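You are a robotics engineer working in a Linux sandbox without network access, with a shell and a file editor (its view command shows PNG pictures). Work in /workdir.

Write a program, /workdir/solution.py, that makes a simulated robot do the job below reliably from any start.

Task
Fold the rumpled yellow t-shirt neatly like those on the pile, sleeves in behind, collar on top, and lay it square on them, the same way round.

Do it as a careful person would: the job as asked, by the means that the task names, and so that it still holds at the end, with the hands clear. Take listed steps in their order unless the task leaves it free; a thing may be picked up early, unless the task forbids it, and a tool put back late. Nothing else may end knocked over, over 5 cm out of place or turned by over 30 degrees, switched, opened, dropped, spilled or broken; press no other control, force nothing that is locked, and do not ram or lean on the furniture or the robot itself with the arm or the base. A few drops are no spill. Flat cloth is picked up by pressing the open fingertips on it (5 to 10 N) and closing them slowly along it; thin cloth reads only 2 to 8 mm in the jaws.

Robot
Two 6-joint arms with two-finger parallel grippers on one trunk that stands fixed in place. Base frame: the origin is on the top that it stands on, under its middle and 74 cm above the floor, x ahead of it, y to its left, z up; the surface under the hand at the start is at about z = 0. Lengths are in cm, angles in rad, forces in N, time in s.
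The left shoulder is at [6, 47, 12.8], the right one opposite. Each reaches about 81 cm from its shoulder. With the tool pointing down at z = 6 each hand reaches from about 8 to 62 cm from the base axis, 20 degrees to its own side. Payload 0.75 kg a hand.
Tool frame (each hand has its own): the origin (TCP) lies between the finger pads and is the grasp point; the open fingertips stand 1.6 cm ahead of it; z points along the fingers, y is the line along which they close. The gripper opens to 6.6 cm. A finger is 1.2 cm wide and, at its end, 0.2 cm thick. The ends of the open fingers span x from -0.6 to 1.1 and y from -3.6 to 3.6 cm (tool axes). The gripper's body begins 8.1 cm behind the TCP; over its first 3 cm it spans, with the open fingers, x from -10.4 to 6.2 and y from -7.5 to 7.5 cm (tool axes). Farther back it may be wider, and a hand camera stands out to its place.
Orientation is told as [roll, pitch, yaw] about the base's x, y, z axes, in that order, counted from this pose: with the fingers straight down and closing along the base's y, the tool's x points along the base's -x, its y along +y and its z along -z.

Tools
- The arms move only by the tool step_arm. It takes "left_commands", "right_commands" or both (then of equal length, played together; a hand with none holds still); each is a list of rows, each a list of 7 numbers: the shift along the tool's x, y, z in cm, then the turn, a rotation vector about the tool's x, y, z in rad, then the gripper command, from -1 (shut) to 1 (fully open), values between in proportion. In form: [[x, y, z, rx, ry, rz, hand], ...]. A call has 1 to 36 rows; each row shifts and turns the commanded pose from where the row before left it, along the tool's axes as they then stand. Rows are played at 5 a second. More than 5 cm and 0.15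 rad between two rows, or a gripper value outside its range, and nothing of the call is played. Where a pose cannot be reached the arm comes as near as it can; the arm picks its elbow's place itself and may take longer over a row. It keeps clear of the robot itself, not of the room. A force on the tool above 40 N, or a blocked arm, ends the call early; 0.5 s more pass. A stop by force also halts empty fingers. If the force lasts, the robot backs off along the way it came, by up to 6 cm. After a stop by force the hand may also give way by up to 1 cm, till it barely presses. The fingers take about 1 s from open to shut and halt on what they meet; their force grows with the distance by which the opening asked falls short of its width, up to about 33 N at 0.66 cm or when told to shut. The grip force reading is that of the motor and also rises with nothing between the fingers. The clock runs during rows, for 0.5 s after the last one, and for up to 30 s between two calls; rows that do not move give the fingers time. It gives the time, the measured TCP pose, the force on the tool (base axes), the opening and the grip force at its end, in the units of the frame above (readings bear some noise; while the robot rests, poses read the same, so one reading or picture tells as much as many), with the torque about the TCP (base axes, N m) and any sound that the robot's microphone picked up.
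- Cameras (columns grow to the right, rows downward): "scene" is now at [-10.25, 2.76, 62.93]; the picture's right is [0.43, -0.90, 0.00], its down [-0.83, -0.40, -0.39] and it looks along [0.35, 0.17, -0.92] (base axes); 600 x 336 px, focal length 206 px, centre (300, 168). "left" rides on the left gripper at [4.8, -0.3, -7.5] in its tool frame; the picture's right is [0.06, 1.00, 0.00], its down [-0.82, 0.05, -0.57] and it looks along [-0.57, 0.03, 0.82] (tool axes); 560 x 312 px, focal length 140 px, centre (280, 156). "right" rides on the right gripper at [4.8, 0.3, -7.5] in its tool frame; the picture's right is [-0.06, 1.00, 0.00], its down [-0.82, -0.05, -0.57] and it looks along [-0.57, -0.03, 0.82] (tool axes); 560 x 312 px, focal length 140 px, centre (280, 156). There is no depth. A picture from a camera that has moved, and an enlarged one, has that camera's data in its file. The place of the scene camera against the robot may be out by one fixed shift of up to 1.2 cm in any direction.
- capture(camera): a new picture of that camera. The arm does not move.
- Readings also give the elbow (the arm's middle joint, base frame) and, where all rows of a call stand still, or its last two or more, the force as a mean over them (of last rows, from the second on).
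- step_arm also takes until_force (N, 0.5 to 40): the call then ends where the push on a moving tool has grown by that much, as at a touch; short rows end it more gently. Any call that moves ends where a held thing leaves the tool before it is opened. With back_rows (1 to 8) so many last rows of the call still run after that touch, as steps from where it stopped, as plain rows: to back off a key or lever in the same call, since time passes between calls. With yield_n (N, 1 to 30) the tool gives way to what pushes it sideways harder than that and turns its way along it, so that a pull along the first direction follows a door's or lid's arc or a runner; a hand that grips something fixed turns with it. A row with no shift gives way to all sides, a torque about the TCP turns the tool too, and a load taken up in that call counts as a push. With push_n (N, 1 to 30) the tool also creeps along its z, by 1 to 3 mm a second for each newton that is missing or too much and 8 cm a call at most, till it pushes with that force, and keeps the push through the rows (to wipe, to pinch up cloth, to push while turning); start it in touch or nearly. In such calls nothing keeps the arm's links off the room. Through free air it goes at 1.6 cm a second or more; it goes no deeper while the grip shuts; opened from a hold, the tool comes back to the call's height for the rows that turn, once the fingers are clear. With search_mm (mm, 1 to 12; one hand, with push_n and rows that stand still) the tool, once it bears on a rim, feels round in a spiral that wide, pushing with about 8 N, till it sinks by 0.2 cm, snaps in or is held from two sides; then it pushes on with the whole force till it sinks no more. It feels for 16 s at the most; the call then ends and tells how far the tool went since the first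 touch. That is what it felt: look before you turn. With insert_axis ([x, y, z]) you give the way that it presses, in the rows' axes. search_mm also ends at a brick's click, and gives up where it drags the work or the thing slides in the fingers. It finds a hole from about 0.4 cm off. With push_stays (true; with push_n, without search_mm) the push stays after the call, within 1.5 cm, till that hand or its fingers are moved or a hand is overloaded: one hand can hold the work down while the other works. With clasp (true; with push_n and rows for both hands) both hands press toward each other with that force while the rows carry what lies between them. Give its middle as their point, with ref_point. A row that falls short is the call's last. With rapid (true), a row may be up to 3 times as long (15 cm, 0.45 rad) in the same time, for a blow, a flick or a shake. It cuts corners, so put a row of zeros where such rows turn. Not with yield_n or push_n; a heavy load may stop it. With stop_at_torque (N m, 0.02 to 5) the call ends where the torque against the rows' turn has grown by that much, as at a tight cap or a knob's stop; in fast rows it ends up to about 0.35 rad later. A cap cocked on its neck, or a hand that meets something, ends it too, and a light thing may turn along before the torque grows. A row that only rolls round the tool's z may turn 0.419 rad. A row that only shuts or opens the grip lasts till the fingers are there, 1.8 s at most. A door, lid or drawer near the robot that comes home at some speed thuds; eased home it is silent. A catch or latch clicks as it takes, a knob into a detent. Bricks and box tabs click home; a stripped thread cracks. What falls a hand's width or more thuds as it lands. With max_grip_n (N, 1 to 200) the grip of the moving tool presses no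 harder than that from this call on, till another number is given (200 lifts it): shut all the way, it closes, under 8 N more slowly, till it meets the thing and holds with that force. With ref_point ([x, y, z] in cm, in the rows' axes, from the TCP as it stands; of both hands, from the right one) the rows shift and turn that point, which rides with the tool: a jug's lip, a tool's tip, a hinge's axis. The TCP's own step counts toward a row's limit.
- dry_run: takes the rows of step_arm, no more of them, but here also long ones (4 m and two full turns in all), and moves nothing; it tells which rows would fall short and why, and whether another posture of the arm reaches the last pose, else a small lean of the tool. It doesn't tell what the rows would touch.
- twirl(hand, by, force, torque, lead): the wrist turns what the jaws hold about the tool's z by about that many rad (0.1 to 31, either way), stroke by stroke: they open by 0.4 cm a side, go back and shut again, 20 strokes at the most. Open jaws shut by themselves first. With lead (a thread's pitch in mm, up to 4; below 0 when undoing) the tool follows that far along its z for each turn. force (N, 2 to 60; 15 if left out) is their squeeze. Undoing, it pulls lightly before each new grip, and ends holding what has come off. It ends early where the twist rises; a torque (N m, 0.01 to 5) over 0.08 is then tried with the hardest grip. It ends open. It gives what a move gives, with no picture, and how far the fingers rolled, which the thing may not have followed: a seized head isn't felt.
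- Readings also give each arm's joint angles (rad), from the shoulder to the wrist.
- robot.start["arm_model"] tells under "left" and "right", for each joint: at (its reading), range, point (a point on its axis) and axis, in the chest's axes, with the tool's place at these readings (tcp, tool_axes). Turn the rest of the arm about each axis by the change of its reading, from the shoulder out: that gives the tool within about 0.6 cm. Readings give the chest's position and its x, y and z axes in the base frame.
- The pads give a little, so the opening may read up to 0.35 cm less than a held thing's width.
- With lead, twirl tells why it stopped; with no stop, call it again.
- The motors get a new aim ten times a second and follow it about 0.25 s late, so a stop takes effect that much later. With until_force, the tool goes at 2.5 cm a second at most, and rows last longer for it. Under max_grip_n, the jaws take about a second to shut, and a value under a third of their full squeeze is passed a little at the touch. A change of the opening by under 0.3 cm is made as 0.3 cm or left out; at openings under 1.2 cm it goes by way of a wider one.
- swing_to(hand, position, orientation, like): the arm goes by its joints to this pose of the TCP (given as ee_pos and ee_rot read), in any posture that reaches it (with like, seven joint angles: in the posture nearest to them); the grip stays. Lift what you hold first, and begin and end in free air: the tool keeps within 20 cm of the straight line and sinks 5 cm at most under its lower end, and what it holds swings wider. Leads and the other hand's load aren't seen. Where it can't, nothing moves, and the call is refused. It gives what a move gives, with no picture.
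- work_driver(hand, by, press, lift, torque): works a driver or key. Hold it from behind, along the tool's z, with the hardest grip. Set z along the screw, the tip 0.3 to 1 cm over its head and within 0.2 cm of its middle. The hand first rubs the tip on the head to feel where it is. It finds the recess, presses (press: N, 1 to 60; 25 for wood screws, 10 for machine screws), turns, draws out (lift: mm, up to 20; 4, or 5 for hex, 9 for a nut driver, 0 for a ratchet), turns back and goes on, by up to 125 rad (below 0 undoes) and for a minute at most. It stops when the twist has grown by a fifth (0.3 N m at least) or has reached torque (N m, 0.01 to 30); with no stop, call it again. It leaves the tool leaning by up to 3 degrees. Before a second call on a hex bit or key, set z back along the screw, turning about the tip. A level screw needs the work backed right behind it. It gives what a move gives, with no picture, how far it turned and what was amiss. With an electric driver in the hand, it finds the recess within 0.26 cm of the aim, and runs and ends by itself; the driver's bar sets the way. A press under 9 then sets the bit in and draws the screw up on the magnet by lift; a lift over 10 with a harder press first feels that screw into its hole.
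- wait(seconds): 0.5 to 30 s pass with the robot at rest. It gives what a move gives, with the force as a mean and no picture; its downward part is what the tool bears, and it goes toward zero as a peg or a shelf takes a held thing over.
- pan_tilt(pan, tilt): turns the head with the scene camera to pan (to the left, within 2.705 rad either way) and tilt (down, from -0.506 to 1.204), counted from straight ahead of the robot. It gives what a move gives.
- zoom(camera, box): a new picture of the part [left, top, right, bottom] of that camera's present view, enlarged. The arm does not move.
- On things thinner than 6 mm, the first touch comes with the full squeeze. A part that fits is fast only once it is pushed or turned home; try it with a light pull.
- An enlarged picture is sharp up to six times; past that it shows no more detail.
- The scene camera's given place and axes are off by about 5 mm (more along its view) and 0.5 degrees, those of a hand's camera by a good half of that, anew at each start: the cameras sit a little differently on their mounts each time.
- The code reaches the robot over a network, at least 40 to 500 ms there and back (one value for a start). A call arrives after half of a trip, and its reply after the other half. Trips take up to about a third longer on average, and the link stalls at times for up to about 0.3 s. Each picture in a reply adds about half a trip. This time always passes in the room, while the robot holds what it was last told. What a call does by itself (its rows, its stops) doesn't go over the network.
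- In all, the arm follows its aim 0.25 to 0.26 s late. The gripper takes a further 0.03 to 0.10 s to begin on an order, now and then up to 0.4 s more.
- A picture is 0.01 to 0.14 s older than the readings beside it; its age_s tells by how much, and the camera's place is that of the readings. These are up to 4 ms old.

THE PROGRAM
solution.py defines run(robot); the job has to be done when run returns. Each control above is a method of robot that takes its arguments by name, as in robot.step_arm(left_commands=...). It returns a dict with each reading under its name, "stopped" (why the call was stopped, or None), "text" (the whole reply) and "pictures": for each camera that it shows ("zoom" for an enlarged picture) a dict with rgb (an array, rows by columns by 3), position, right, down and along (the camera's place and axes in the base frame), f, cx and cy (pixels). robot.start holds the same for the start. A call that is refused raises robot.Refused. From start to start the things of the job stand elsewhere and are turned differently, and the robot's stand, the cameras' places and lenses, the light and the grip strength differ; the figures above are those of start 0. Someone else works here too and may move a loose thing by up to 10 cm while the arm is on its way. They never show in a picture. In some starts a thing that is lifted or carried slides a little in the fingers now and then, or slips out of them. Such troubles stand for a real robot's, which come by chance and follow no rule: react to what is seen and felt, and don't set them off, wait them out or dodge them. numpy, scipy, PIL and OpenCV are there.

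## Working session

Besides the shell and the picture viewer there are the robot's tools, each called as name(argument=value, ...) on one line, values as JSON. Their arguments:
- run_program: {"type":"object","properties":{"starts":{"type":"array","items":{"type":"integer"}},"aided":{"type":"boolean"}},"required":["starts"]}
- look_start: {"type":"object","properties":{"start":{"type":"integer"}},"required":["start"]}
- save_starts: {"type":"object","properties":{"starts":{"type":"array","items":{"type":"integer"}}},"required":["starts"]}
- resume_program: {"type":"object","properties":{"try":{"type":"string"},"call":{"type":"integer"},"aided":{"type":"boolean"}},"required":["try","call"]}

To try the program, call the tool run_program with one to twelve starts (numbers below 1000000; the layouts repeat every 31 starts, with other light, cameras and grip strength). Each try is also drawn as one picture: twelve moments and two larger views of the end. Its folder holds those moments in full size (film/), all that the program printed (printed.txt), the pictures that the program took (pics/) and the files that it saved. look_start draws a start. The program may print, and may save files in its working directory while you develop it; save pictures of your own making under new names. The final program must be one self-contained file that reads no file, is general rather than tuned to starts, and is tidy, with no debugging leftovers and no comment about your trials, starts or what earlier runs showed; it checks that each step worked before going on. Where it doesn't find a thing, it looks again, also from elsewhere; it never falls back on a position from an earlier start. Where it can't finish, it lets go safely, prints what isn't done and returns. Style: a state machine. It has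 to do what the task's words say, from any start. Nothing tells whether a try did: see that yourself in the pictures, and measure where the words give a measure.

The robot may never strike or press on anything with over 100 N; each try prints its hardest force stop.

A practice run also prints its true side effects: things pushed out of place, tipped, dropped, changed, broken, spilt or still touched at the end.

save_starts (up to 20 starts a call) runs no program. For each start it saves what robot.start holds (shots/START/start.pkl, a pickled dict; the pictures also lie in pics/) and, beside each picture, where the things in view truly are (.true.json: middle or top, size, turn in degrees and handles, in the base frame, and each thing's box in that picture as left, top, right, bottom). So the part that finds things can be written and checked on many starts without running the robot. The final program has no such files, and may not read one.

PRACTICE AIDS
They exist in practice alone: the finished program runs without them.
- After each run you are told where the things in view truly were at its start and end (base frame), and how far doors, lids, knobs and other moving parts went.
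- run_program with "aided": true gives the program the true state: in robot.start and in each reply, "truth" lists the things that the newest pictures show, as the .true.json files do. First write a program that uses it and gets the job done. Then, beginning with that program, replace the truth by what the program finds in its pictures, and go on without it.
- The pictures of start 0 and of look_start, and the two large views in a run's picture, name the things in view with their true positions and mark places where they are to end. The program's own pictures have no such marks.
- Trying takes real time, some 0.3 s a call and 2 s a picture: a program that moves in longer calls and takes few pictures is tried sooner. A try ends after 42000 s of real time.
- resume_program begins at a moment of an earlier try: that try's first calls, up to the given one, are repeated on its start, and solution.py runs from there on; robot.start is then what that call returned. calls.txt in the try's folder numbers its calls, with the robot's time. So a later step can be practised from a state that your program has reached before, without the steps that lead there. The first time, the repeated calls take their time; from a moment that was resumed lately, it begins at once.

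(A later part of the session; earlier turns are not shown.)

```bash
cd /workdir; cat src/g_hands.py; cat src/i_job.py
```

```text
# ---------------------------------------------------------------- handling cloth

class Hands:
    """Pinches cloth, carries it and lets go of it."""

    TRAVEL_HEIGHT, HOVER_HEIGHT = 13.0, 2.6
    PINCH_FORCE, SPREAD_FORCE, DRIFT = 8.0, 4.0, 0.4
    SCOOP_FORCE, SCOOP_STEP, SCOOP_DEPTH = 7.0, dict(left=0.6, right=0.3), 4.3
    LAYER = 0.078
    REST = {side: outward(side, (33, 47 * SIGN[side], 24), 0.0) for side in SIDES}

    def __init__(self, arms):
        self.arms = arms

    def _route(self, side, point, axes):
        """A way to a pose above the things on the table, turning the wrist the way that is free."""
        start, start_axes = self.arms.aim[side]
        start = at_height(start, max(start[2], self.TRAVEL_HEIGHT))
        end = at_height(point, max(point[2] + 2, self.TRAVEL_HEIGHT) if point[2] < self.TRAVEL_HEIGHT else point[2])
        middle = (start + end) / 2
        middle[0] = max(middle[0], min(20.0, 34.0 - abs(middle[1])))
        middle += detour(side, middle)
        twists = [wrapped(yaw_of(each) - bearing(side, place)) for place, each in ((start, start_axes), (end, axes))]
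        lean = (lean_of(start_axes) + lean_of(axes)) / 2
        halfway = turn(lean) @ tool_axes(bearing(side, middle) + sum(twists) / 2, 0.0)
        return [(start, start_axes), (middle, halfway), (end, axes), (point, axes)]

    def go(self, poses, openings=None):
        self.arms.move({side: self._route(side, *pose) for side, pose in poses.items()}, openings=openings)

    def park(self):
        """Takes the hands out of the camera's view, keeping most of their twist."""
        poses = {}
        for side in SIDES:
            (point, axes), rest = self.arms.aim[side], self.REST[side][0]
            if np.linalg.norm(point - rest) > 1:
                twist = np.clip(wrapped(yaw_of(axes) - bearing(side, point)), -1.6, 1.6)
                poses[side] = rest, tool_axes(bearing(side, rest) + twist, 0.0)
        if poses:
            self.go(poses)

    def _short_of(self, poses, width):
        return {side: pose for side, pose in poses.items() if not self.arms.holds_cloth(side) or self.arms.width(side) < width}

    def pinch(self, poses, opening, ridges=1):
        """Pinches so many layers up into a ridge; a hand that gets too few tries again, wider and harder."""
        arms = self.arms
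        self.go({side: (point + self.HOVER_HEIGHT * UP, axes) for side, (point, axes) in poses.items()},
                dict.fromkeys(poses, opening))
        for attempt in range(3):
            if attempt:
                self.spread_and_let_go(poses, opening)
                opening = min(opening + 0.8, FULL_OPENING)
                arms.move({side: [(arms.aim[side][0] + 1.5 * UP, None)] for side in poses})
                arms.move({side: [(point + self.HOVER_HEIGHT * UP, axes)] for side, (point, axes) in poses.items()},
                          2.0, dict.fromkeys(poses, opening))
            self._touch({side: point for side, (point, _) in poses.items()})
            self._press(poses, self.PINCH_FORCE + 2 * attempt + 0.4 * ridges)
            arms.work_fingers(dict.fromkeys(poses, 0.0), 3 + round(opening / 2))
            arms.flush()
            poses = self._short_of(poses, (1.8 * ridges - 1.15) * self.LAYER)
            if not poses:
                return
        raise Setback("the fingers did not catch the cloth")

    @staticmethod
    def _fingers(axes):
        """For a tool that is rolled over a crease: the way from its lower finger to the upper one, and into the cloth."""
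        upwards = np.sign(axes[2, 1]) * axes[:, 1]
        return upwards, unit(at_height(upwards + axes[:, 2], 0.0))

    def scoop(self, side, point, axes):
        """Pins folded cloth at a point with the inner finger, while the outer one sweeps its edge up against it.

        The hand rolls as the fingers close, so that the outer one stays on the table, and ends with these axes.
        """
        arms, stages = self.arms, []
        upwards = self._fingers(axes)[0]
        away = unit(np.cross(upwards, axes[:, 2]))
        roll = math.atan2(upwards[2], -axes[2, 2])
        for opening in np.linspace(FULL_OPENING, 0, 10):
            gap = max(opening, 1.0)
            rolled = turn((roll - min(math.asin(self.SCOOP_STEP[side] / gap), roll)) * away) @ axes
            stages.append((point - gap / 2 * self._fingers(rolled)[0], rolled, opening))
        start, upright, _ = stages[0]
        self.go({side: (start + (self.HOVER_HEIGHT + 1.5) * UP, upright)}, {side: FULL_OPENING})
        arms.move({side: [(start + self.HOVER_HEIGHT * UP, None)]})
        self._touch({side: start})
        self._press([side], self.SCOOP_FORCE)
        offset = arms.aim[side][0] - start
        for place, rolled, opening in stages[1:]:
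            arms.queue({side: [(place + offset, rolled)]}, openings={side: opening})
        arms.pause([side], 2)
        arms.flush()

    def slide_out(self, sides):
        """Opens the upper fingers and draws the lower ones out from under the creases."""
        ways = {side: self._fingers(self.arms.aim[side][1]) for side in sides}
        self.arms.work_fingers(dict.fromkeys(sides, 1.6), 2, {side: 0.5 * upwards for side, (upwards, _) in ways.items()})
        self.arms.pause(sides, 1)
        self.arms.work_fingers(dict.fromkeys(sides, 4.0), 4,
                               {side: 1.4 * upwards - 4.3 * inwards for side, (upwards, inwards) in ways.items()})
        self._lift_off(sides)

    def _touch(self, points):
        """Lowers the hovering fingertips onto the cloth, allowing for their lag and their drift from the shoulder."""
        arms = self.arms
        points = {side: point - at_height(self.DRIFT * direction(bearing(side, point)), 0.0) for side, point in points.items()}
        if max(np.linalg.norm(arms.lag(side)[:2]) for side in points) > 1.0:
            arms.move({side: [(at_height(point - arms.lag(side), arms.aim[side][0][2] - 0.7), None)]
                       for side, point in points.items()})
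        arms.move({side: [(point - arms.lag(side) + rise * UP, None) for rise in (0.9, -0.1 - 5 * give(side, point))]
                   for side, point in points.items()}, 1.5)

    def _press(self, sides, force):
        """Feels its way down till the fingertips bear on something, and queues the rest of the push."""
        arms = self.arms
        for attempt in range(4):
            arms.queue({side: [(arms.aim[side][0] - UP * np.clip(
                (force - arms.push(side)) * give(side, arms.aim[side][0]), -0.3, 1.0), None)] for side in sides})
            if attempt == 3 or all(arms.push(side) > 0.35 * force for side in sides):
                return arms.pause(sides, 1)
            arms.flush()

    def carry(self, leg, speed, rest=0):
        """Takes the held cloth along a leg of a plan, lets it come to rest and makes sure that it is still held."""
        self.arms.queue(leg, speed)
        self.arms.pause(leg, rest)
        self.arms.flush()
        if not all(self.arms.holds_cloth(side) for side in leg):
            raise Setback("the cloth slipped out of the fingers")

    def lay(self, leg, speed, exact=1):
        """Carries along a leg, making up for the joints' lag on so many of its last points."""
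        count = len(leg["left"])
        self.carry({side: poses[:-exact] for side, poses in leg.items()}, speed)
        for first in range(count - exact, count, 3):
            lags = {side: np.clip(self.arms.lag(side), -2, 2) for side in leg}
            self.carry({side: [(point - lags[side], axes) for point, axes in poses[first:first + 3]]
                        for side, poses in leg.items()}, speed if first + 3 < count else min(speed, 2.0))

    def let_go(self, sides, opening=3.5, sweep=(0.0, 0.0)):
        """Opens and lifts the fingers, which first sweep the pinched ridge flat if asked."""
        self.arms.work_fingers(dict.fromkeys(sides, opening), 2)
        self.arms.pause(sides, 2)
        self._lift_off(sides, sweep)

    def _lift_off(self, sides, sweep=(0.0, 0.0)):
        arms = self.arms
        swept = {side: arms.aim[side][0] + at_height(sweep, 0.0) for side in sides}
        arms.queue({side: [(point, None), (point + 3 * UP - 2 * arms.aim[side][1][:, 2], None)]
                    for side, point in swept.items()}, 2.0)
        arms.flush()

    def withdraw(self, side):
        """Opens a hand wherever it has got to and takes it to its rest by the joints."""
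        arms = self.arms
        arms.work_fingers({side: 3.5}, 2)
        arms.pause([side], 2)
        with contextlib.suppress(Setback):
            arms.move({side: [(at_height(arms.aim[side][0], max(arms.aim[side][0][2], self.TRAVEL_HEIGHT)), None)]})
        arms.resync()
        arms.swing(side, *self.REST[side])

    def set_down(self, height):
        """Queues the lowering of both hands till their fingertips bear lightly on something at this height."""
        arms = self.arms
        arms.queue({side: [(arms.aim[side][0] - (arms.place(side)[2] - height + self.SPREAD_FORCE * give(
            side, arms.aim[side][0])) * UP, None)] for side in SIDES}, 1.0)

    def spread_and_let_go(self, sides, opening, shift=(0.0, 0.0)):
        """Opens fingers whose tips bear on the cloth, which draws the pinched ridge out again, and lifts them."""
        self.arms.work_fingers(dict.fromkeys(sides, opening), 3 + round(opening / 2), dict.fromkeys(sides, at_height(shift, 0.0)))
        self.arms.pause(sides, 1)
        self._lift_off(sides)


# ---------------------------------------------------------------- the job

class State(enum.Enum):
    CALIBRATE = "calibrate"
    ASSESS = "assess"
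    SHAKE_OUT = "shake_out"
    LAY_BY_SHOULDERS = "lay_by_shoulders"
    LAY_BY_HEM = "lay_by_hem"
    FOLD_FIRST_SIDE = "fold_first_side"
    FOLD_SECOND_SIDE = "fold_second_side"
    FOLD_IN_HALF = "fold_in_half"
    LAY_ON_PILE = "lay_on_pile"
    CHECK_PILE = "check_pile"
    RECOVER = "recover"
    DONE = "done"
    GIVE_UP = "give_up"


class Job:
    """The state machine: each state is a method that returns the next one."""

    TIME_LIMIT, MOST_SETBACKS, WORST_PLAN = 600.0, 12, 80.0
    HEAD_POSES = ((Eyes.PAN, Eyes.TILT), (0.6, 1.15), (-0.6, 1.15), (0.0, 0.85))
    THICKNESS = {State.FOLD_SECOND_SIDE: 0.8, State.FOLD_IN_HALF: 1.8, State.LAY_ON_PILE: 1.8}
    FOLDING = (State.FOLD_SECOND_SIDE, State.FOLD_IN_HALF, State.LAY_ON_PILE)
    FOLD_OPENING, FOLD_MARGIN, STRETCH, SLACK = 3.2, (-0.6, 0.6), 1.4, 0.6
    RELEASE, SWEEP = 1.5, 3.0
    HALF_OPENING, HALF_INSET, SPREAD = 3.6, 2.0, 0.4

    def __init__(self, robot):
        self.robot = robot
        self.arms = Arms(robot)
        self.hands = Hands(self.arms)
        self.eyes = Eyes(robot)
        self.survey = self.sight = None
        self.collar = self.hem = self.trunk = self.laid_in = None
        self.folded, self.sides_to_fold = (), ()
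        self.last_move = None
        self.shakes = self.lays = self.refolds = self.setbacks = 0

    def run(self, state=State.CALIBRATE):
        while state not in (State.DONE, State.GIVE_UP):
            try:
                state = getattr(self, state.value)()
            except (Setback, self.robot.Refused) as setback:
                print(f"{state.value}: {setback}")
                state = self._after(setback, state)
        getattr(self, state.value)()

    def _after(self, setback, state):
        """A shirt that lies out of the hands' reach is laid elsewhere; after other setbacks they are freed first."""
        self.setbacks += 1
        if self.setbacks > self.MOST_SETBACKS:
            return State.GIVE_UP
        if not isinstance(setback, OutOfReach) or state is State.SHAKE_OUT or any(map(self.arms.holds_cloth, SIDES)):
            return State.RECOVER
        self.sides_to_fold = (1, -1)
        return State.FOLD_FIRST_SIDE if state in self.FOLDING[:2] else State.SHAKE_OUT

    # ---- looking

    def calibrate(self):
        """Finds how the scene camera sits by looking at the shut fingertips."""
        eyes, sightings = self.eyes, []
        eyes.turn_head()
        self.hands.go(Hands.REST, dict.fromkeys(SIDES, 0.0))
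        backdrop = eyes.capture()
        for x, y, tilt in ((18, 28, 0.6), (45, 25, 0.1)):
            self.hands.go({side: outward(side, (x, y * SIGN[side], 11), tilt) for side in SIDES})
            for side in SIDES:
                tip, axes = self.arms.pose(side)
                picture = eyes.enlarge(tip, 7)
                pixel = fingertip_pixel(View(picture), backdrop, tip, axes)
                if pixel is not None:
                    sightings.append((picture, tip, pixel))
        if len(sightings) > 1:
            eyes.correction = camera_correction(sightings)[0]
        eyes.calibrated = True
        return State.ASSESS

    def look(self, height):
        """Finds the pile, the table and the shirt, turning the head elsewhere for what does not show."""
        eyes = self.eyes
        self.hands.park()
        self.sight = None
        for index, head in enumerate(self.HEAD_POSES):
            if index:
                eyes.turn_head(*head)
            eyes.capture()
            eyes.find_pile()
            if eyes.pile is not None:
                if self.survey is None or eyes.pile.shift_from(self.survey.pile) > 2:
                    eyes.table = Table(eyes.overview)
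                    self.survey = Survey(eyes)
                self.sight = eyes.find_shirt(height)
            if self.sight is not None:
                break
        if index:
            eyes.turn_head()
            eyes.capture()
        if eyes.pile is None:
            raise Setback("the pile is nowhere to be seen")

    def assess(self):
        """Looks at how the shirt lies and chooses the next move."""
        self.look(self.THICKNESS.get(self.last_move, CLOTH_HEIGHT))
        if self.sight is None:
            raise Setback("the shirt is nowhere to be seen")
        state = None
        if self.folded:
            state = self._judge_packet() if self.last_move in self.FOLDING[1:] else None
            state = state or self._judge_folds()
        if state is None:
            self.folded = ()
            state = self._judge_spread()
        return State.GIVE_UP if self.arms.reading["time"] > self.TIME_LIMIT and state not in self.FOLDING else state

    def _judge_spread(self):
        sight, silhouette, former = self.sight, self.sight.silhouette, self.collar
        self.collar = sight.collar_above_print(10)
        if self.collar is not None:
            self.trunk = trunk = sight.trunk(self.collar)
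            self.sides_to_fold = [way for way, side in trunk.sides.items() if side.seen]
            faults = [(LENGTH - trunk.length) / 2.4, (2 * HALF_WIDTH - trunk.width(-31)) / 4.2,
                      abs(trunk.frame.local(sight.print_middle)[0]) / 2.0, sight.wrinkles(trunk) / 25]
            faults += [edge.roughness / 0.8 for edge in (trunk.hem, *trunk.sides.values())]
            if trunk.hem.seen and self.sides_to_fold and max(faults) < 1 + 0.4 * max(self.lays - 2, 0):
< truncated lines 307-364 >
... the shirt out

    def _cheapest(self, options, kind=Plan):
        """The plan, and what goes with it, of the least awkward option: a cost, the arguments of a plan and more."""
        total, best = math.inf, None
        for cost, arguments, *more in sorted(options, key=cost_of):
            if cost < total:
                plan = kind(self.eyes.pile, *arguments)
                if cost + plan.cost < total and plan.cost < self.WORST_PLAN:
                    total, best = cost + plan.cost, (plan, *more)
        if best is None:
            raise OutOfReach("the hands cannot work there")
        return best

    def shake_out(self):
        """Hangs the shirt from a corner, takes its lowest corner too and lays it out between the two."""
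        self.last_move, self.lays, self.collar = State.SHAKE_OUT, 0, None
        self.shakes += 1
        first, trail = self._draw_trail()
        self.eyes.capture()
        sight = self.eyes.find_shirt()
        if sight is None:
            raise Setback("the trailing shirt does not show")
        cloth = sight.silhouette.grid.points()[sight.silhouette.mask]
        tip = cloth[trail.local(cloth)[:, 1].argmin()]
        inwards = unit(cloth[np.linalg.norm(cloth - tip, axis=1) < 4].mean(0) - tip)
        pinch = Pinch(tip + 2.0 * inwards, heading(inwards) + QUARTER, strictness=1)
        span = min(np.linalg.norm(self.arms.place(first) - pinch.point) + 4, 51)
        second, options = OTHER[first], []
        for way in (1, -1):
            spots = across((way * span / 2, 0), first)
            cost, frame = self.survey.diagonal(first, way)
            legs = hang_and_lay({first: self.arms.aim[first][0], second: pinch.point},
                                {side: frame.world(spot) for side, spot in spots.items()}, frame.v, DIAGONAL_SLOPE)
            options.append((cost, ({first: self.arms.aim[first], second: pinch}, legs, 0.3), frame))
        plan, self.laid_in = self._cheapest(options)
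        self.hands.pinch({second: plan.starts[second]}, 3.2)
        self.hands.carry(plan.legs[0], 4.0, rest=3)
        self.hands.carry(plan.legs[1], 3.5)
        self.hands.let_go(SIDES)
        return State.ASSESS

    def _draw_trail(self):
        """Lifts the shirt by a corner that stands out and draws it over the table; tells the hand and where."""
        silhouette = self.sight.silhouette
        radii = np.linalg.norm(silhouette.outline - silhouette.centre, axis=1)
        tips = sorted(tips_of(silhouette), key=lambda tip: -np.roll(radii, 20 - tip[0])[:41].mean())
        if not tips:
            raise Setback("no corner of the shirt shows")
        index, inwards, _ = tips[max(self.shakes - 2, 0) % min(3, len(tips))]
        pinch = Pinch(silhouette.outline[index] + 2.3 * inwards, heading(inwards) + QUARTER, 0.4, 0.7)
        options = []
        for side in SIDES:
            cost, frame = self.survey.trail(side)
            lay = lay_points(frame.origin, frame.v, TRAIL_SLOPE)
            lift = np.array([at_height(pinch.point, 14), at_height((3 * pinch.point + lay[0]) / 4, 38), lay[0]])
            plan = {side: pinch}, [{side: lift}, {side: lay[1:]}], 0.1
            options.append((cost + 4 * (SIGN[side] * self.eyes.pile.frame.origin[1] > 0), plan, side, frame))
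        plan, side, frame = self._cheapest(options)
        self.hands.pinch(plan.starts, 4.0)
        self.hands.carry(plan.legs[0], 4.5, rest=3)
        self.hands.carry(plan.legs[1], 4.0)
        return side, frame

    def lay_by_shoulders(self):
        """Hangs the shirt from its shoulders and lays it down face up; a shaken-out one may cover its own print."""
        face_up = self.last_move is State.SHAKE_OUT or self.sight.area_of(self.sight.print, self.collar, (0, -14), (8, 9)) > 2
        pinches = []
        for way in (1, -1):
            seam, inwards = np.array([way * 12.5, -2.8]), unit([-way * 0.45, -1])
            edge = self.collar.local(self.sight.silhouette.nearest_edge(self.collar.world(seam)))
            edge = edge if np.linalg.norm(edge - seam) < 2 else seam
            pinches.append(Pinch(self.collar.world(edge + 1.8 * inwards),
                                 self.collar.angle - QUARTER + heading(inwards), strictness=2))
        return self._lay_sheet(State.LAY_BY_SHOULDERS, pinches, face_up)

    def lay_by_hem(self):
        """Hangs the shirt from the corners of its hem and lays it down face up."""
        _, frame, width = self.hem
        face_up = self.sight.area_of(self.sight.print, frame, (0, LENGTH - PRINT_DEPTH), (9, 9)) > 10
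        pinches = [Pinch(frame.world((way * (width / 2 - 2.3), 1.7)), frame.angle, strictness=3) for way in (1, -1)]
        return self._lay_sheet(State.LAY_BY_HEM, pinches, face_up)

    def _lay_sheet(self, move, pinches, face_up):
        """Lifts the shirt by two pinches, the first on its right as it lies, and draws it out over the table."""
        spot, way = (SHOULDER_SPOT, 1) if move is State.LAY_BY_SHOULDERS else (CORNER_SPOT, -1)
        options = []
        for hand in SIDES:
            starts = dict(zip((hand, OTHER[hand]), pinches if face_up else pinches[::-1]))
            points = {side: pinch.point for side, pinch in starts.items()}
            cost, frame = self.survey.sheet(spot, hand)
            cost += pair_cost({side: point[:2] for side, point in points.items()})
            ends = {side: frame.world(end) for side, end in across(spot, hand).items()}
            options.append((cost, (starts, hang_and_lay(points, ends, way * frame.v, SHEET_SLOPE), 0.7), frame))
        plan, frame = self._cheapest(options)
        self.hands.pinch(plan.starts, 3.2)
        self.last_move, self.laid_in, self.lays = move, frame, self.lays + 1
        self.hands.carry(plan.legs[0], 4.0, rest=3)
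        self.hands.carry(plan.legs[1], 3.5)
        if face_up:
            self.hands.set_down(0.3)
            self.hands.spread_and_let_go(SIDES, 3.5)
        else:
            self.hands.let_go(SIDES, 3.2)
        return State.ASSESS

    # ---- folding

    def _crease_ends(self, way, top, hem):
        """Where to pinch a crease that lies so far out at the shoulder and at the hem, in the trunk's frame."""
        shoulder = np.clip(self.trunk.top_at(way * top) - 2.0, TOP_PINCH - 1.5, TOP_PINCH + 0.8)
        return np.array([way * top, shoulder]), np.array([way * hem, self.trunk.hem.at(way * hem) + 2.0])

    def _hem_crease(self, way):
        """How far out a side is to be creased at the hem, so that a pleat in the cloth cannot widen the strip."""
        return HEM_CREASE - np.clip(HALF_WIDTH - self.trunk.reach(way, -40), 0, 2)

    def fold_first_side(self):
        """Hangs the shirt from the crease of one side and lays it down over that side and its sleeve."""
        trunk, options = self.trunk, []
        for (way, top_hand), (cost, frame) in self.survey.strips.items():
            if way not in self.sides_to_fold:
                continue
            if way in self.folded:
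                top, hem = self._crease_ends(way, trunk.reach(way, -5) - 1.2, trunk.reach(way, -40) - 1.2)
            else:
                top, hem = self._crease_ends(way, CREASE + self.FOLD_MARGIN[0], self._hem_crease(way) + self.FOLD_MARGIN[0])
            points = {top_hand: trunk.frame.world(top), OTHER[top_hand]: trunk.frame.world(hem)}
            spots = fold_spots(way, top_hand)
            spots[top_hand][1] += self.STRETCH / 2
            spots[OTHER[top_hand]][1] = spots[top_hand][1] - max(np.linalg.norm(top - hem), 36.5) - self.STRETCH
            pinches = {side: Pinch(point, trunk.frame.angle + QUARTER, strictness=8) for side, point in points.items()}
            legs = hang_and_lay({side: pinch.point for side, pinch in pinches.items()},
                                {side: frame.world(spot) for side, spot in spots.items()}, way * frame.u, FIRST_FOLD_SLOPE)
            options.append((cost + pair_cost(points), (pinches, legs, 3.0), way, frame))
        plan, way, frame = self._cheapest(options)
        self.hands.pinch(plan.starts, self.FOLD_OPENING, ridges=2)
        self.last_move, self.folded, self.laid_in = State.FOLD_FIRST_SIDE, (way,), frame
        self.hands.carry(plan.legs[0], 3.5, rest=3)
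        self.hands.lay(plan.legs[1], 2.8)
        self.hands.let_go(SIDES, self.RELEASE, self.SWEEP * way * frame.u)
        return State.ASSESS

    def fold_second_side(self):
        """Lifts the other crease just so far that its side swings under, and sets it down again."""
        trunk, first = self.trunk, self.folded[0]
        way, frame = -first, self.trunk.frame
        top = (3 * CREASE - trunk.reach(first, -5)) / 2
        ends = self._crease_ends(way, top + self.FOLD_MARGIN[1], self._hem_crease(way) + self.FOLD_MARGIN[1])
        shifts = [np.array([-way * self.SLACK, end * 0.4 * self.STRETCH]) for end in (1, -1)]
        options = []
        for spots, shift in zip(both_ways(*ends), both_ways(*shifts)):
            points = {side: frame.world(spot) for side, spot in spots.items()}
            pinches = {side: Pinch(point, frame.angle + QUARTER, strictness=8) for side, point in points.items()}
            legs = [{side: lay_points(frame.world(spots[side] + shift[side]), way * frame.u, profile) for side in SIDES}
                    for profile in (SECOND_FOLD_RISE, SECOND_FOLD_SLOPE)]
            options.append((pair_cost(points), (pinches, legs, 3.0)))
        plan, = self._cheapest(options)
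        self.hands.pinch(plan.starts, self.FOLD_OPENING, ridges=2)
        self.last_move, self.folded, self.laid_in = State.FOLD_SECOND_SIDE, (first, way), frame
        self.hands.carry(plan.legs[0], 2.8, rest=2)
        self.hands.lay(plan.legs[1], 2.5)
        self.hands.let_go(SIDES, self.RELEASE, self.SWEEP * way * frame.u)
        return State.ASSESS

    def _inside_creases(self, level, inset):
        """Spots so far inside the two creases at this level, shared out between the hands as the pile needs it."""
        return {side: self.trunk.edge_at(way, level) - (way * inset, 0) for side, way in self.survey.edge_of.items()}

    def _abreast(self, frame, half_span, profile):
        """The ways on which the hands, to either side of a frame's middle line, follow a profile to its origin."""
        return {side: lay_points(frame.world((way * half_span, 0)), frame.v, profile) for side, way in self.survey.edge_of.items()}

    def fold_in_half(self):
        """Lifts the strip's middle and draws it over the hem, so that the hem's half rolls under the collar's."""
        frame, spots = self.trunk.frame, self._inside_creases(HALF_LEVEL, self.HALF_INSET)
        ends = {side: frame.world(spot + (0.3 * np.sign(spot[0]), -HALF_FOLD_TRAVEL)) for side, spot in spots.items()}
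        legs = [{side: lay_points(ends[side], -frame.v, profile) for side in SIDES} for profile in (HALF_FOLD_RISE, HALF_FOLD_SLOPE)]
        pinches = {side: Pinch(frame.world(spot), frame.angle, 0.5, 12) for side, spot in spots.items()}
        plan, = self._cheapest([(0, (pinches, legs, 4.0))])
        self.hands.pinch(plan.starts, self.HALF_OPENING, ridges=1.8)
        self.last_move, self.laid_in = State.FOLD_IN_HALF, frame
        self.hands.carry(plan.legs[0], 2.5)
        self.hands.lay(plan.legs[1], 2.8, exact=2)
        self.hands.let_go(SIDES, self.RELEASE + 0.7, -self.SWEEP * frame.v)
        return State.ASSESS

    def lay_on_pile(self):
        """Lifts the folded shirt by its shoulders and the layers under them and lays it on the pile."""
        trunk, spots = self.trunk, self._inside_creases(GRIP_LEVEL, self.hands.SCOOP_DEPTH)
        grips = {side: Pinch(trunk.frame.world(spot), trunk.frame.angle + QUARTER, 0.8) for side, spot in spots.items()}
        between = trunk.frame.moved(sum(spots.values()) / 2)
        half_span = abs(spots["left"][0] - spots["right"][0]) / 2 + self.SPREAD
        level = (trunk.length - trunk.top) / 2 + 0.3 + GRIP_LEVEL
        height = PACKET_SLOPE[0, 1] + 0.6 * Pile.HEIGHT

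        def legs_from(points):
            lay = self._abreast(self.eyes.pile.frame.moved((0, level)), half_span, PACKET_SLOPE + (0, Pile.HEIGHT))
            return [lift_points(points, {side: way[0] for side, way in lay.items()}, 4), {side: way[1:] for side, way in lay.items()}]

        options = []
        for drift in (0.25, 0.5):
            heights = np.linspace(4, height, 3)
            rise = self._abreast(between, half_span, np.stack([drift * heights ** 2 / height, heights], -1))
            options.append((0, (grips, [rise, *legs_from({side: way[-1] for side, way in rise.items()})], self.survey.edge_of)))
        plan, = self._cheapest(options, EdgePlan)
        for side in SIDES:
            self.hands.scoop(side, *plan.starts[side])
        self.last_move, self.laid_in = State.LAY_ON_PILE, trunk.frame
        self.hands.carry(plan.legs[0], 3.0, rest=2)
        planned_for = self.eyes.pile
        self.eyes.capture()
        self.eyes.find_pile(0.35)
        if self.eyes.pile.shift_from(planned_for) > 2.0:
            legs = legs_from({side: self.arms.aim[side][0] for side in SIDES})
            plan, = self._cheapest([(0, (dict(self.arms.aim), legs, self.survey.edge_of))], EdgePlan)
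        else:
            self.eyes.pile = planned_for
        self.hands.carry(plan.legs[-2], 2.6, rest=3)
        self.hands.lay(plan.legs[-1], 2.6, exact=len(PACKET_SLOPE) - 2)
        self.hands.slide_out(SIDES)
        return State.CHECK_PILE

    def check_pile(self):
        self.hands.park()
        return State.DONE

    # ---- ending

    def _free_hands(self):
        """Sets down what hangs from the hands, opens them and takes them to their rest."""
        arms = self.arms
        arms.resync()
        holding = [side for side in SIDES if arms.holds_cloth(side) and arms.place(side)[2] > 17]
        spot = self.survey.floor.middle if self.survey is not None else None
        keeper = min(holding, key=lambda side: reach_cost(side, spot), default=None)
        for side in sorted(SIDES, key=lambda side: side == keeper):
            if side == keeper:
                with contextlib.suppress(Setback):
                    self.hands.go({side: outward(side, at_height(spot, max(arms.place(side)[2], 30)), 0.5)})
                    arms.move({side: [(at_height(spot, 9), None)]})
                arms.resync()
            self.hands.withdraw(side)

    def recover(self):
        self._free_hands()
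        return State.ASSESS if self.eyes.calibrated else State.CALIBRATE

    def done(self):
        print("The shirt lies folded on the pile.")

    def give_up(self):
        try:
            if any(self.arms.holds_cloth(side) for side in SIDES):
                self._free_hands()
        except (Setback, self.robot.Refused) as setback:
            print(f"The hands could not be cleared: {setback}")
        print("Not done: the shirt does not lie neatly folded on the pile.")


def run(robot):
    Job(robot).run()
```

```bash
cd /workdir; sed -n 125,192p src/i_job.py; cat src/f_plan.py
```

```text
            self.sides_to_fold = [way for way, side in trunk.sides.items() if side.seen]
            faults = [(LENGTH - trunk.length) / 2.4, (2 * HALF_WIDTH - trunk.width(-31)) / 4.2,
                      abs(trunk.frame.local(sight.print_middle)[0]) / 2.0, sight.wrinkles(trunk) / 25]
            faults += [edge.roughness / 0.8 for edge in (trunk.hem, *trunk.sides.values())]
            if trunk.hem.seen and self.sides_to_fold and max(faults) < 1 + 0.4 * max(self.lays - 2, 0):
                return State.FOLD_FIRST_SIDE
        elif silhouette.area > 750:
            self.collar = self._find_collar(former)
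        hems = likely_hems(silhouette)
        if self.last_move in (State.LAY_BY_SHOULDERS, State.LAY_BY_HEM):
            expected = self.laid_in.world((0, -LENGTH))
            hems = [(doubt - 5 * (np.linalg.norm(frame.origin - expected) < 9), frame, width) for doubt, frame, width in hems]
        self.hem = min(hems, key=lambda hem: hem[0], default=None)
        hem_shows = self.hem is not None and self.hem[0] < 3.5
        if self.lays >= 5 or not (hem_shows or self.collar is not None):
            return State.SHAKE_OUT
        by_hem = self.collar is None or (self.last_move is State.LAY_BY_SHOULDERS and self.lays >= 2 and hem_shows)
        return State.LAY_BY_HEM if by_hem else State.LAY_BY_SHOULDERS

    def _find_collar(self, former):
        """The collar of a shirt whose print does not show; a poorer likeness will do where the last move should have left it."""
        expected = [] if former is None else [former.origin]
        if self.last_move is State.SHAKE_OUT:
            expected += [self.laid_in.world(DIAGONAL.local((0, 0)) * (way, 1)) for way in (1, -1)]
        for error, collar in self.sight.collars():
            if error < (0.42 if any(np.linalg.norm(collar.origin - spot) < 8 for spot in expected) else 0.26):
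                return collar
        return None

    def _judge_folds(self):
        """The next move for a shirt that has been folded, or None if it has to be spread out again."""
        neck = self.sight.neck(self.laid_in.angle)
        if neck is None:
            return None
        self.trunk = trunk = self.sight.trunk(neck, self.folded)
        open_sides = [way for way in (1, -1) if way not in self.folded]
        if trunk.length < 40 or trunk.hem.roughness > 1.2 or self.sight.wrinkles(trunk) > 45 + 15 * self.refolds or any(
                trunk.sides[way].roughness > 0.9 or abs(trunk.sides[way].slope) > 0.16 for way in open_sides):
            return None
        faults = {way: max(abs(trunk.reach(way, -5) - CREASE) / 2.1, abs(trunk.reach(way, -40) - HEM_CREASE) / 2.6,
                           trunk.sides[way].bulge / 1.3) for way in self.folded}
        worst = max(faults.values())
        if not open_sides:
            worst = max(worst, abs(trunk.width(-5) - 2 * CREASE) / 2.1, (trunk.width(-40) - trunk.width(-5)) / 1.5,
                        abs(trunk.reach(1, -5) - trunk.reach(-1, -5)) / 3.8)
        if worst < 1 + 0.2 * self.refolds:
            return State.FOLD_SECOND_SIDE if open_sides else State.FOLD_IN_HALF
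        self.refolds += 1
        self.sides_to_fold = open_sides or [min(faults, key=faults.get)]
        return State.FOLD_FIRST_SIDE

    def _judge_packet(self):
        """The last move if the shirt lies folded in half and fit for the pile, else None."""
        neck = self.sight.neck(self.laid_in.angle)
        if neck is None:
            return None
        self.trunk = trunk = self.sight.trunk(neck, self.folded)
        faults = [abs(trunk.top + trunk.length - 2 * Pile.HALF_SIZE[1]) / 2.6, abs(trunk.hem.slope) / 0.15]
        faults += [abs(trunk.width(v) - 2 * CREASE) / 2.6 for v in (-4, -18)]
        faults += [side.bulge / 1.4 for side in trunk.sides.values()]
        return State.LAY_ON_PILE if max(faults) < 1 + 0.2 * self.refolds else None

    # ---- spreading the shirt out

    def _cheapest(self, options, kind=Plan):
        """The plan, and what goes with it, of the least awkward option: a cost, the arguments of a plan and more."""
        total, best = math.inf, None
        for cost, arguments, *more in sorted(options, key=cost_of):


# ---------------------------------------------------------------- planning

TWIST_STEP = math.radians(10)
TWISTS = TWIST_STEP * np.arange(-14, 15)
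TILTS = np.radians(np.arange(-30, 51, 5))
LEANS = turn([(0, 0, 0)] + [angle * at_height(direction(azimuth), 0.0) for angle in np.radians(np.arange(12, 100, 12))
                            for azimuth in np.radians(np.arange(0, 360, 20))])


def pose_costs(side, point, axes, pile, partner=None):
    """How awkward poses are: out of reach, or near the post, the pile, the table or the other hand."""
    span, stoop, bend, forearm = arm_posture(side, point + 1.0 * UP, axes)
    roll = np.arctan2((forearm * axes[..., 1]).sum(-1), -(forearm * axes[..., 0]).sum(-1))
    cost = 8 * excess(span - WRIST_REACH + 0.3) + 0.1 * excess(span - 55) + 1000 * excess(stoop - STOOP + 0.02)
    cost += 100 * excess(bend - WRIST_BEND + 0.08)
    sideways = unit(np.cross(UP, forearm))
    droop = (np.cross(sideways, forearm) * axes[..., 2]).sum(-1)
    cost += 30 * excess(0.3 - droop) + 30 * excess(np.abs(roll) - 2.5)
    hull = point + np.swapaxes(axes @ GRIPPER_HULL.T, -1, -2)
    arm = (point - HAND * axes[..., 2])[..., None, :] - forearm[..., None, :] * np.array([[0], [9], [18]])
    cost += 0.2 * excess(16 - np.linalg.norm(arm[..., 0, :2] - SHOULDER[side][:2], axis=-1))
    gap = np.minimum(post_distance(hull).min(-1), post_distance(arm).min(-1) - 3.5)
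    cost += 0.5 * excess(5 - gap) + 15 * excess(2.8 - gap)
    cost += 5 * excess(1 - hull[..., 2].min(-1))
    if pile.distance(point) < 25 and point[2] < 25:
        cost += 5 * excess(2 - np.maximum(pile.distance(hull), hull[..., 2] - Pile.HEIGHT).min(-1))
    if partner is not None:
        middle = (point[:2] + partner[:2]) / 2
        cost += 3 * excess(((hull[..., :2] - middle) @ unit(partner[:2] - middle)).max(-1) + 2.0)
    return cost + (1.0 if point[2] < 10 else 0.3) * (1 + axes[..., 2, 2]) + (point[2] < 10) * 2 * axes[..., 2, 1] ** 2


class Pinch:
    """Where the fingers are to pinch, and the heading of the line along which they close."""

    def __init__(self, point, closing, height=0.3, strictness=4.0):
        self.point, self.closing, self.strictness = at_height(point, height), closing, strictness


class Plan:
    """Poses for one hand or two along legs of points, so that the cloth in the fingers is twisted little.

    A hand starts with a Pinch or from the pose in which it holds cloth already. A leg gives each
    hand an array of points.
    """

    def __init__(self, pile, starts, legs, twist_cost=1.0):
        self.pile, self.twist_cost, sides = pile, twist_cost, list(starts)
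        first = {side: start.point if isinstance(start, Pinch) else start[0] for side, start in starts.items()}
        lines = {side: np.vstack([first[side]] + [leg[side] for leg in legs]) for side in sides}
        ends = np.cumsum([0] + [len(leg[sides[0]]) for leg in legs])
        self.cost, poses = 0.0, {}
        for side in sides:
            cost, axes = self._axes_along(side, starts[side], lines[side], lines.get(OTHER[side]))
            self.cost += cost
            poses[side] = list(zip(lines[side], axes))
        self.starts = {side: poses[side][0] for side in sides}
        self.legs = [{side: poses[side][a + 1:b + 1] for side in sides} for a, b in zip(ends, ends[1:])]

    def _axes_along(self, side, start, points, partners):
        """Chooses first the yaw at each point and then the lean, each time for the whole way at once."""
        pinching = isinstance(start, Pinch)
        if partners is None:
            partners, turns = [None] * len(points), np.zeros(len(points))
        else:
            turns = np.unwrap([heading(between) for between in partners - points])
        natural = (start.closing - QUARTER if pinching else yaw_of(start[1])) + turns - turns[0]
        bearings = np.unwrap([bearing(side, point) for point in points])
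        yaws = list((bearings + wrapped(natural - bearings, TWIST_STEP))[:, None] + TWISTS)
        options = [LEANS @ tool_axes(yaw[:, None], 0.0) for yaw in yaws]
        if pinching:
            options[0] = tool_axes(yaws[0][:, None], TILTS)
            first = start.strictness * wrapped(yaws[0] - natural[0], math.pi) ** 2 + 0.15 * TWISTS ** 2
        else:
            yaws[0] = bearings[:1] + wrapped(natural[0] - bearings[0])
            options[0], first = start[1][None, None], 0.0
        costs = [pose_costs(side, *stop) for stop in zip(points, options, itertools.repeat(self.pile), partners)]
        twists = [after - before[:, None] for before, after in zip(yaws, yaws[1:])]
        total, chosen = cheapest_chain(
            [first + costs[0].min(1)] + [0.35 * (cost.min(1) + 0.05 * TWISTS ** 2) for cost in costs[1:]],
            [3 * self.twist_cost * (twist - shared) ** 2 + 50 * excess(np.abs(twist) - 1)
             for twist, shared in zip(twists, np.diff(turns))])
        options = [option[index] for option, index in zip(options, chosen)]
        _, leans = cheapest_chain([cost[index] * (1 if k else 4) for k, (cost, index) in enumerate(zip(costs, chosen))],
                                  [6 * (1 - before[..., 2] @ after[..., 2].T) for before, after in zip(options, options[1:])])
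        return total, [option[index] for option, index in zip(options, leans)]


class EdgePlan(Plan):
    """Poses for two hands that hold folded cloth by its creases, each with one finger under it.

    A tool is rolled about its crease, pitched about the line between the hands as the cloth comes
    to hang, and swivelled a little about the vertical if need be. edge_of tells for each hand
    whether it holds the shirt's right crease (1) or its left one (-1).
    """

    ROLL, PITCH, SWIVEL = np.radians(np.mgrid[32:105:14, -45:91:15, -30:31:15].reshape(3, -1))

    def __init__(self, pile, starts, legs, edge_of):
        self.edge_of = edge_of
        super().__init__(pile, starts, legs)

    def _axes_along(self, side, start, points, partners):
        grips = (turn(np.outer(self.SWIVEL, UP)) @ turn(np.outer(self.PITCH, (-self.edge_of[side], 0, 0)))
                 @ turn(np.outer(self.ROLL, (0, -1, 0))))
        hanging = np.clip((points[:, 2] - points[-1, 2]) / 15, 0, 1)
        strains = [(6 - 5 * share) * (self.PITCH - 0.8 * share) ** 2 + (3 - 2 * share) * (self.ROLL - 0.8 - 0.4 * share) ** 2
                   + 6 * self.SWIVEL ** 2 for share in hanging]
        chains = []
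        for upright in tool_axes(np.array([QUARTER, -QUARTER]), 0.0):
            options = [turn(heading(between) * UP) @ grips @ upright for between in partners - points]
            costs = [0.35 * (pose_costs(side, point, option, self.pile, partner) + strain)
                     for point, option, partner, strain in zip(points, options, partners, strains)]
            if isinstance(start, Pinch):
                costs[0] = 3 * costs[0] + 1000 * (self.ROLL > self.ROLL.min()) + 20 * self.PITCH ** 2 + 30 * self.SWIVEL ** 2
            else:
                options[0], costs[0] = start[1][None], np.zeros(1)
            steps = [3 - before.reshape(-1, 9) @ after.reshape(-1, 9).T for before, after in zip(options, options[1:])]
            total, chosen = cheapest_chain(costs, [3 * step + 20 * excess(step - 1) for step in steps])
            chains.append((total, [option[index] for option, index in zip(options, chosen)]))
        return min(chains, key=cost_of)


def cost_of(option):
    return option[0]


def cheapest_chain(costs, step_costs):
    """One choice from each list of costs, so that they and the steps between them cost least: (cost, choices)."""
    total, came_from = costs[0], []
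    for cost, step in zip(costs[1:], step_costs):
        ways = total[:, None] + step
        came_from.append(ways.argmin(0))
        total = ways.min(0) + cost
    chosen = [total.argmin()]
    for links in reversed(came_from):
        chosen.insert(0, links[chosen[0]])
    return float(total.min()), chosen


def slope_down(length, drag, end_height=1.2):
    """The profile, as (way still to go, height), on which hanging cloth of this length is laid down."""
    share = np.linspace(0, 1, 9)
    return np.stack([(length + drag) * (1 - share), end_height + (length + 2.5 - end_height) * (1 - share ** 1.35)], -1)


def lay_points(spot, way, profile):
    """The points of a hand that follows a profile along a way and ends above spot."""
    return at_height(np.asarray(spot)[:2] - profile[:, :1] * way, profile[:, 1])


def post_gap(side, points, height):
    """How far ahead of the post an arm passes on its way to points at this height; negative if it passes behind."""
    shoulder = SHOULDER[side][:2]
    offset = points[..., :2] - shoulder
    post = POST_FOOT[:2] + np.multiply.outer((height + 8) / POST_TOP[2], (POST_TOP - POST_FOOT)[:2]) - shoulder
    share = np.clip((offset * post).sum(-1) / ((offset * offset).sum(-1) + 1e-6), 0, 1)
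    nearest = share[..., None] * offset - post
    return np.linalg.norm(nearest, axis=-1) * np.where((share < 1) & (nearest[..., 0] < 0), -1, 1)


def detour(side, points):
    """The shifts that take points out of the zone above the shoulder and keep the arm off the post."""
    offset = points[..., :2] - SHOULDER[side][:2]
    shift = unit(offset) * np.maximum(20 - np.linalg.norm(offset, axis=-1, keepdims=True), 0)
    shift[..., 0] += 1.2 * np.maximum(15 - post_gap(side, points, points[..., 2]), 0)
    return at_height(shift, 0.0)


def with_detour(ways, weights):
    """The ways of two hands, shifted alike as far as either of them needs it."""
    left, right = (detour(side, ways[side]) for side in SIDES)
    shift = np.where(np.abs(left) > np.abs(right), left, right) * np.reshape(weights, (-1, 1))
    return {side: way + shift for side, way in ways.items()}


def lift_points(starts, ends, count=6):
    """Ways on which two hands rise early, turn about each other and keep the cloth between them spread."""
    share = np.linspace(0, 1, count + 1)[1:]
    first, last = (pair["left"] - pair["right"] for pair in (starts, ends))
    angles = heading(first) + share ** 1.5 * wrapped(heading(last) - heading(first))
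    spans = np.interp(share, (0, 1), (np.linalg.norm(first[:2]), np.linalg.norm(last[:2])))
    start, end = sum(starts.values()) / 2, sum(ends.values()) / 2
    middles = start + (end - start) * np.stack([share ** 1.5, share ** 1.5, 1 - (1 - share) ** 2], -1)
    ways = {side: middles + at_height(SIGN[side] * spans[:, None] / 2 * direction(angles), 0.0) for side in SIDES}
    return with_detour(ways, np.minimum(3 * (1 - share), 1))


def hang_and_lay(starts, ends, way, profile):
    """Two legs: from the pinches up into a hang, and from there down along a profile to the ends."""
    lay = {side: lay_points(ends[side], way, profile) for side in SIDES}
    raised = {side: at_height(starts[side], max(starts[side][2], 3) + 1) for side in SIDES}
    lift = lift_points(raised, {side: lay[side][0] for side in SIDES})
    return [{side: np.vstack([raised[side], lift[side]]) for side in SIDES}, {side: lay[side][1:] for side in SIDES}]
```

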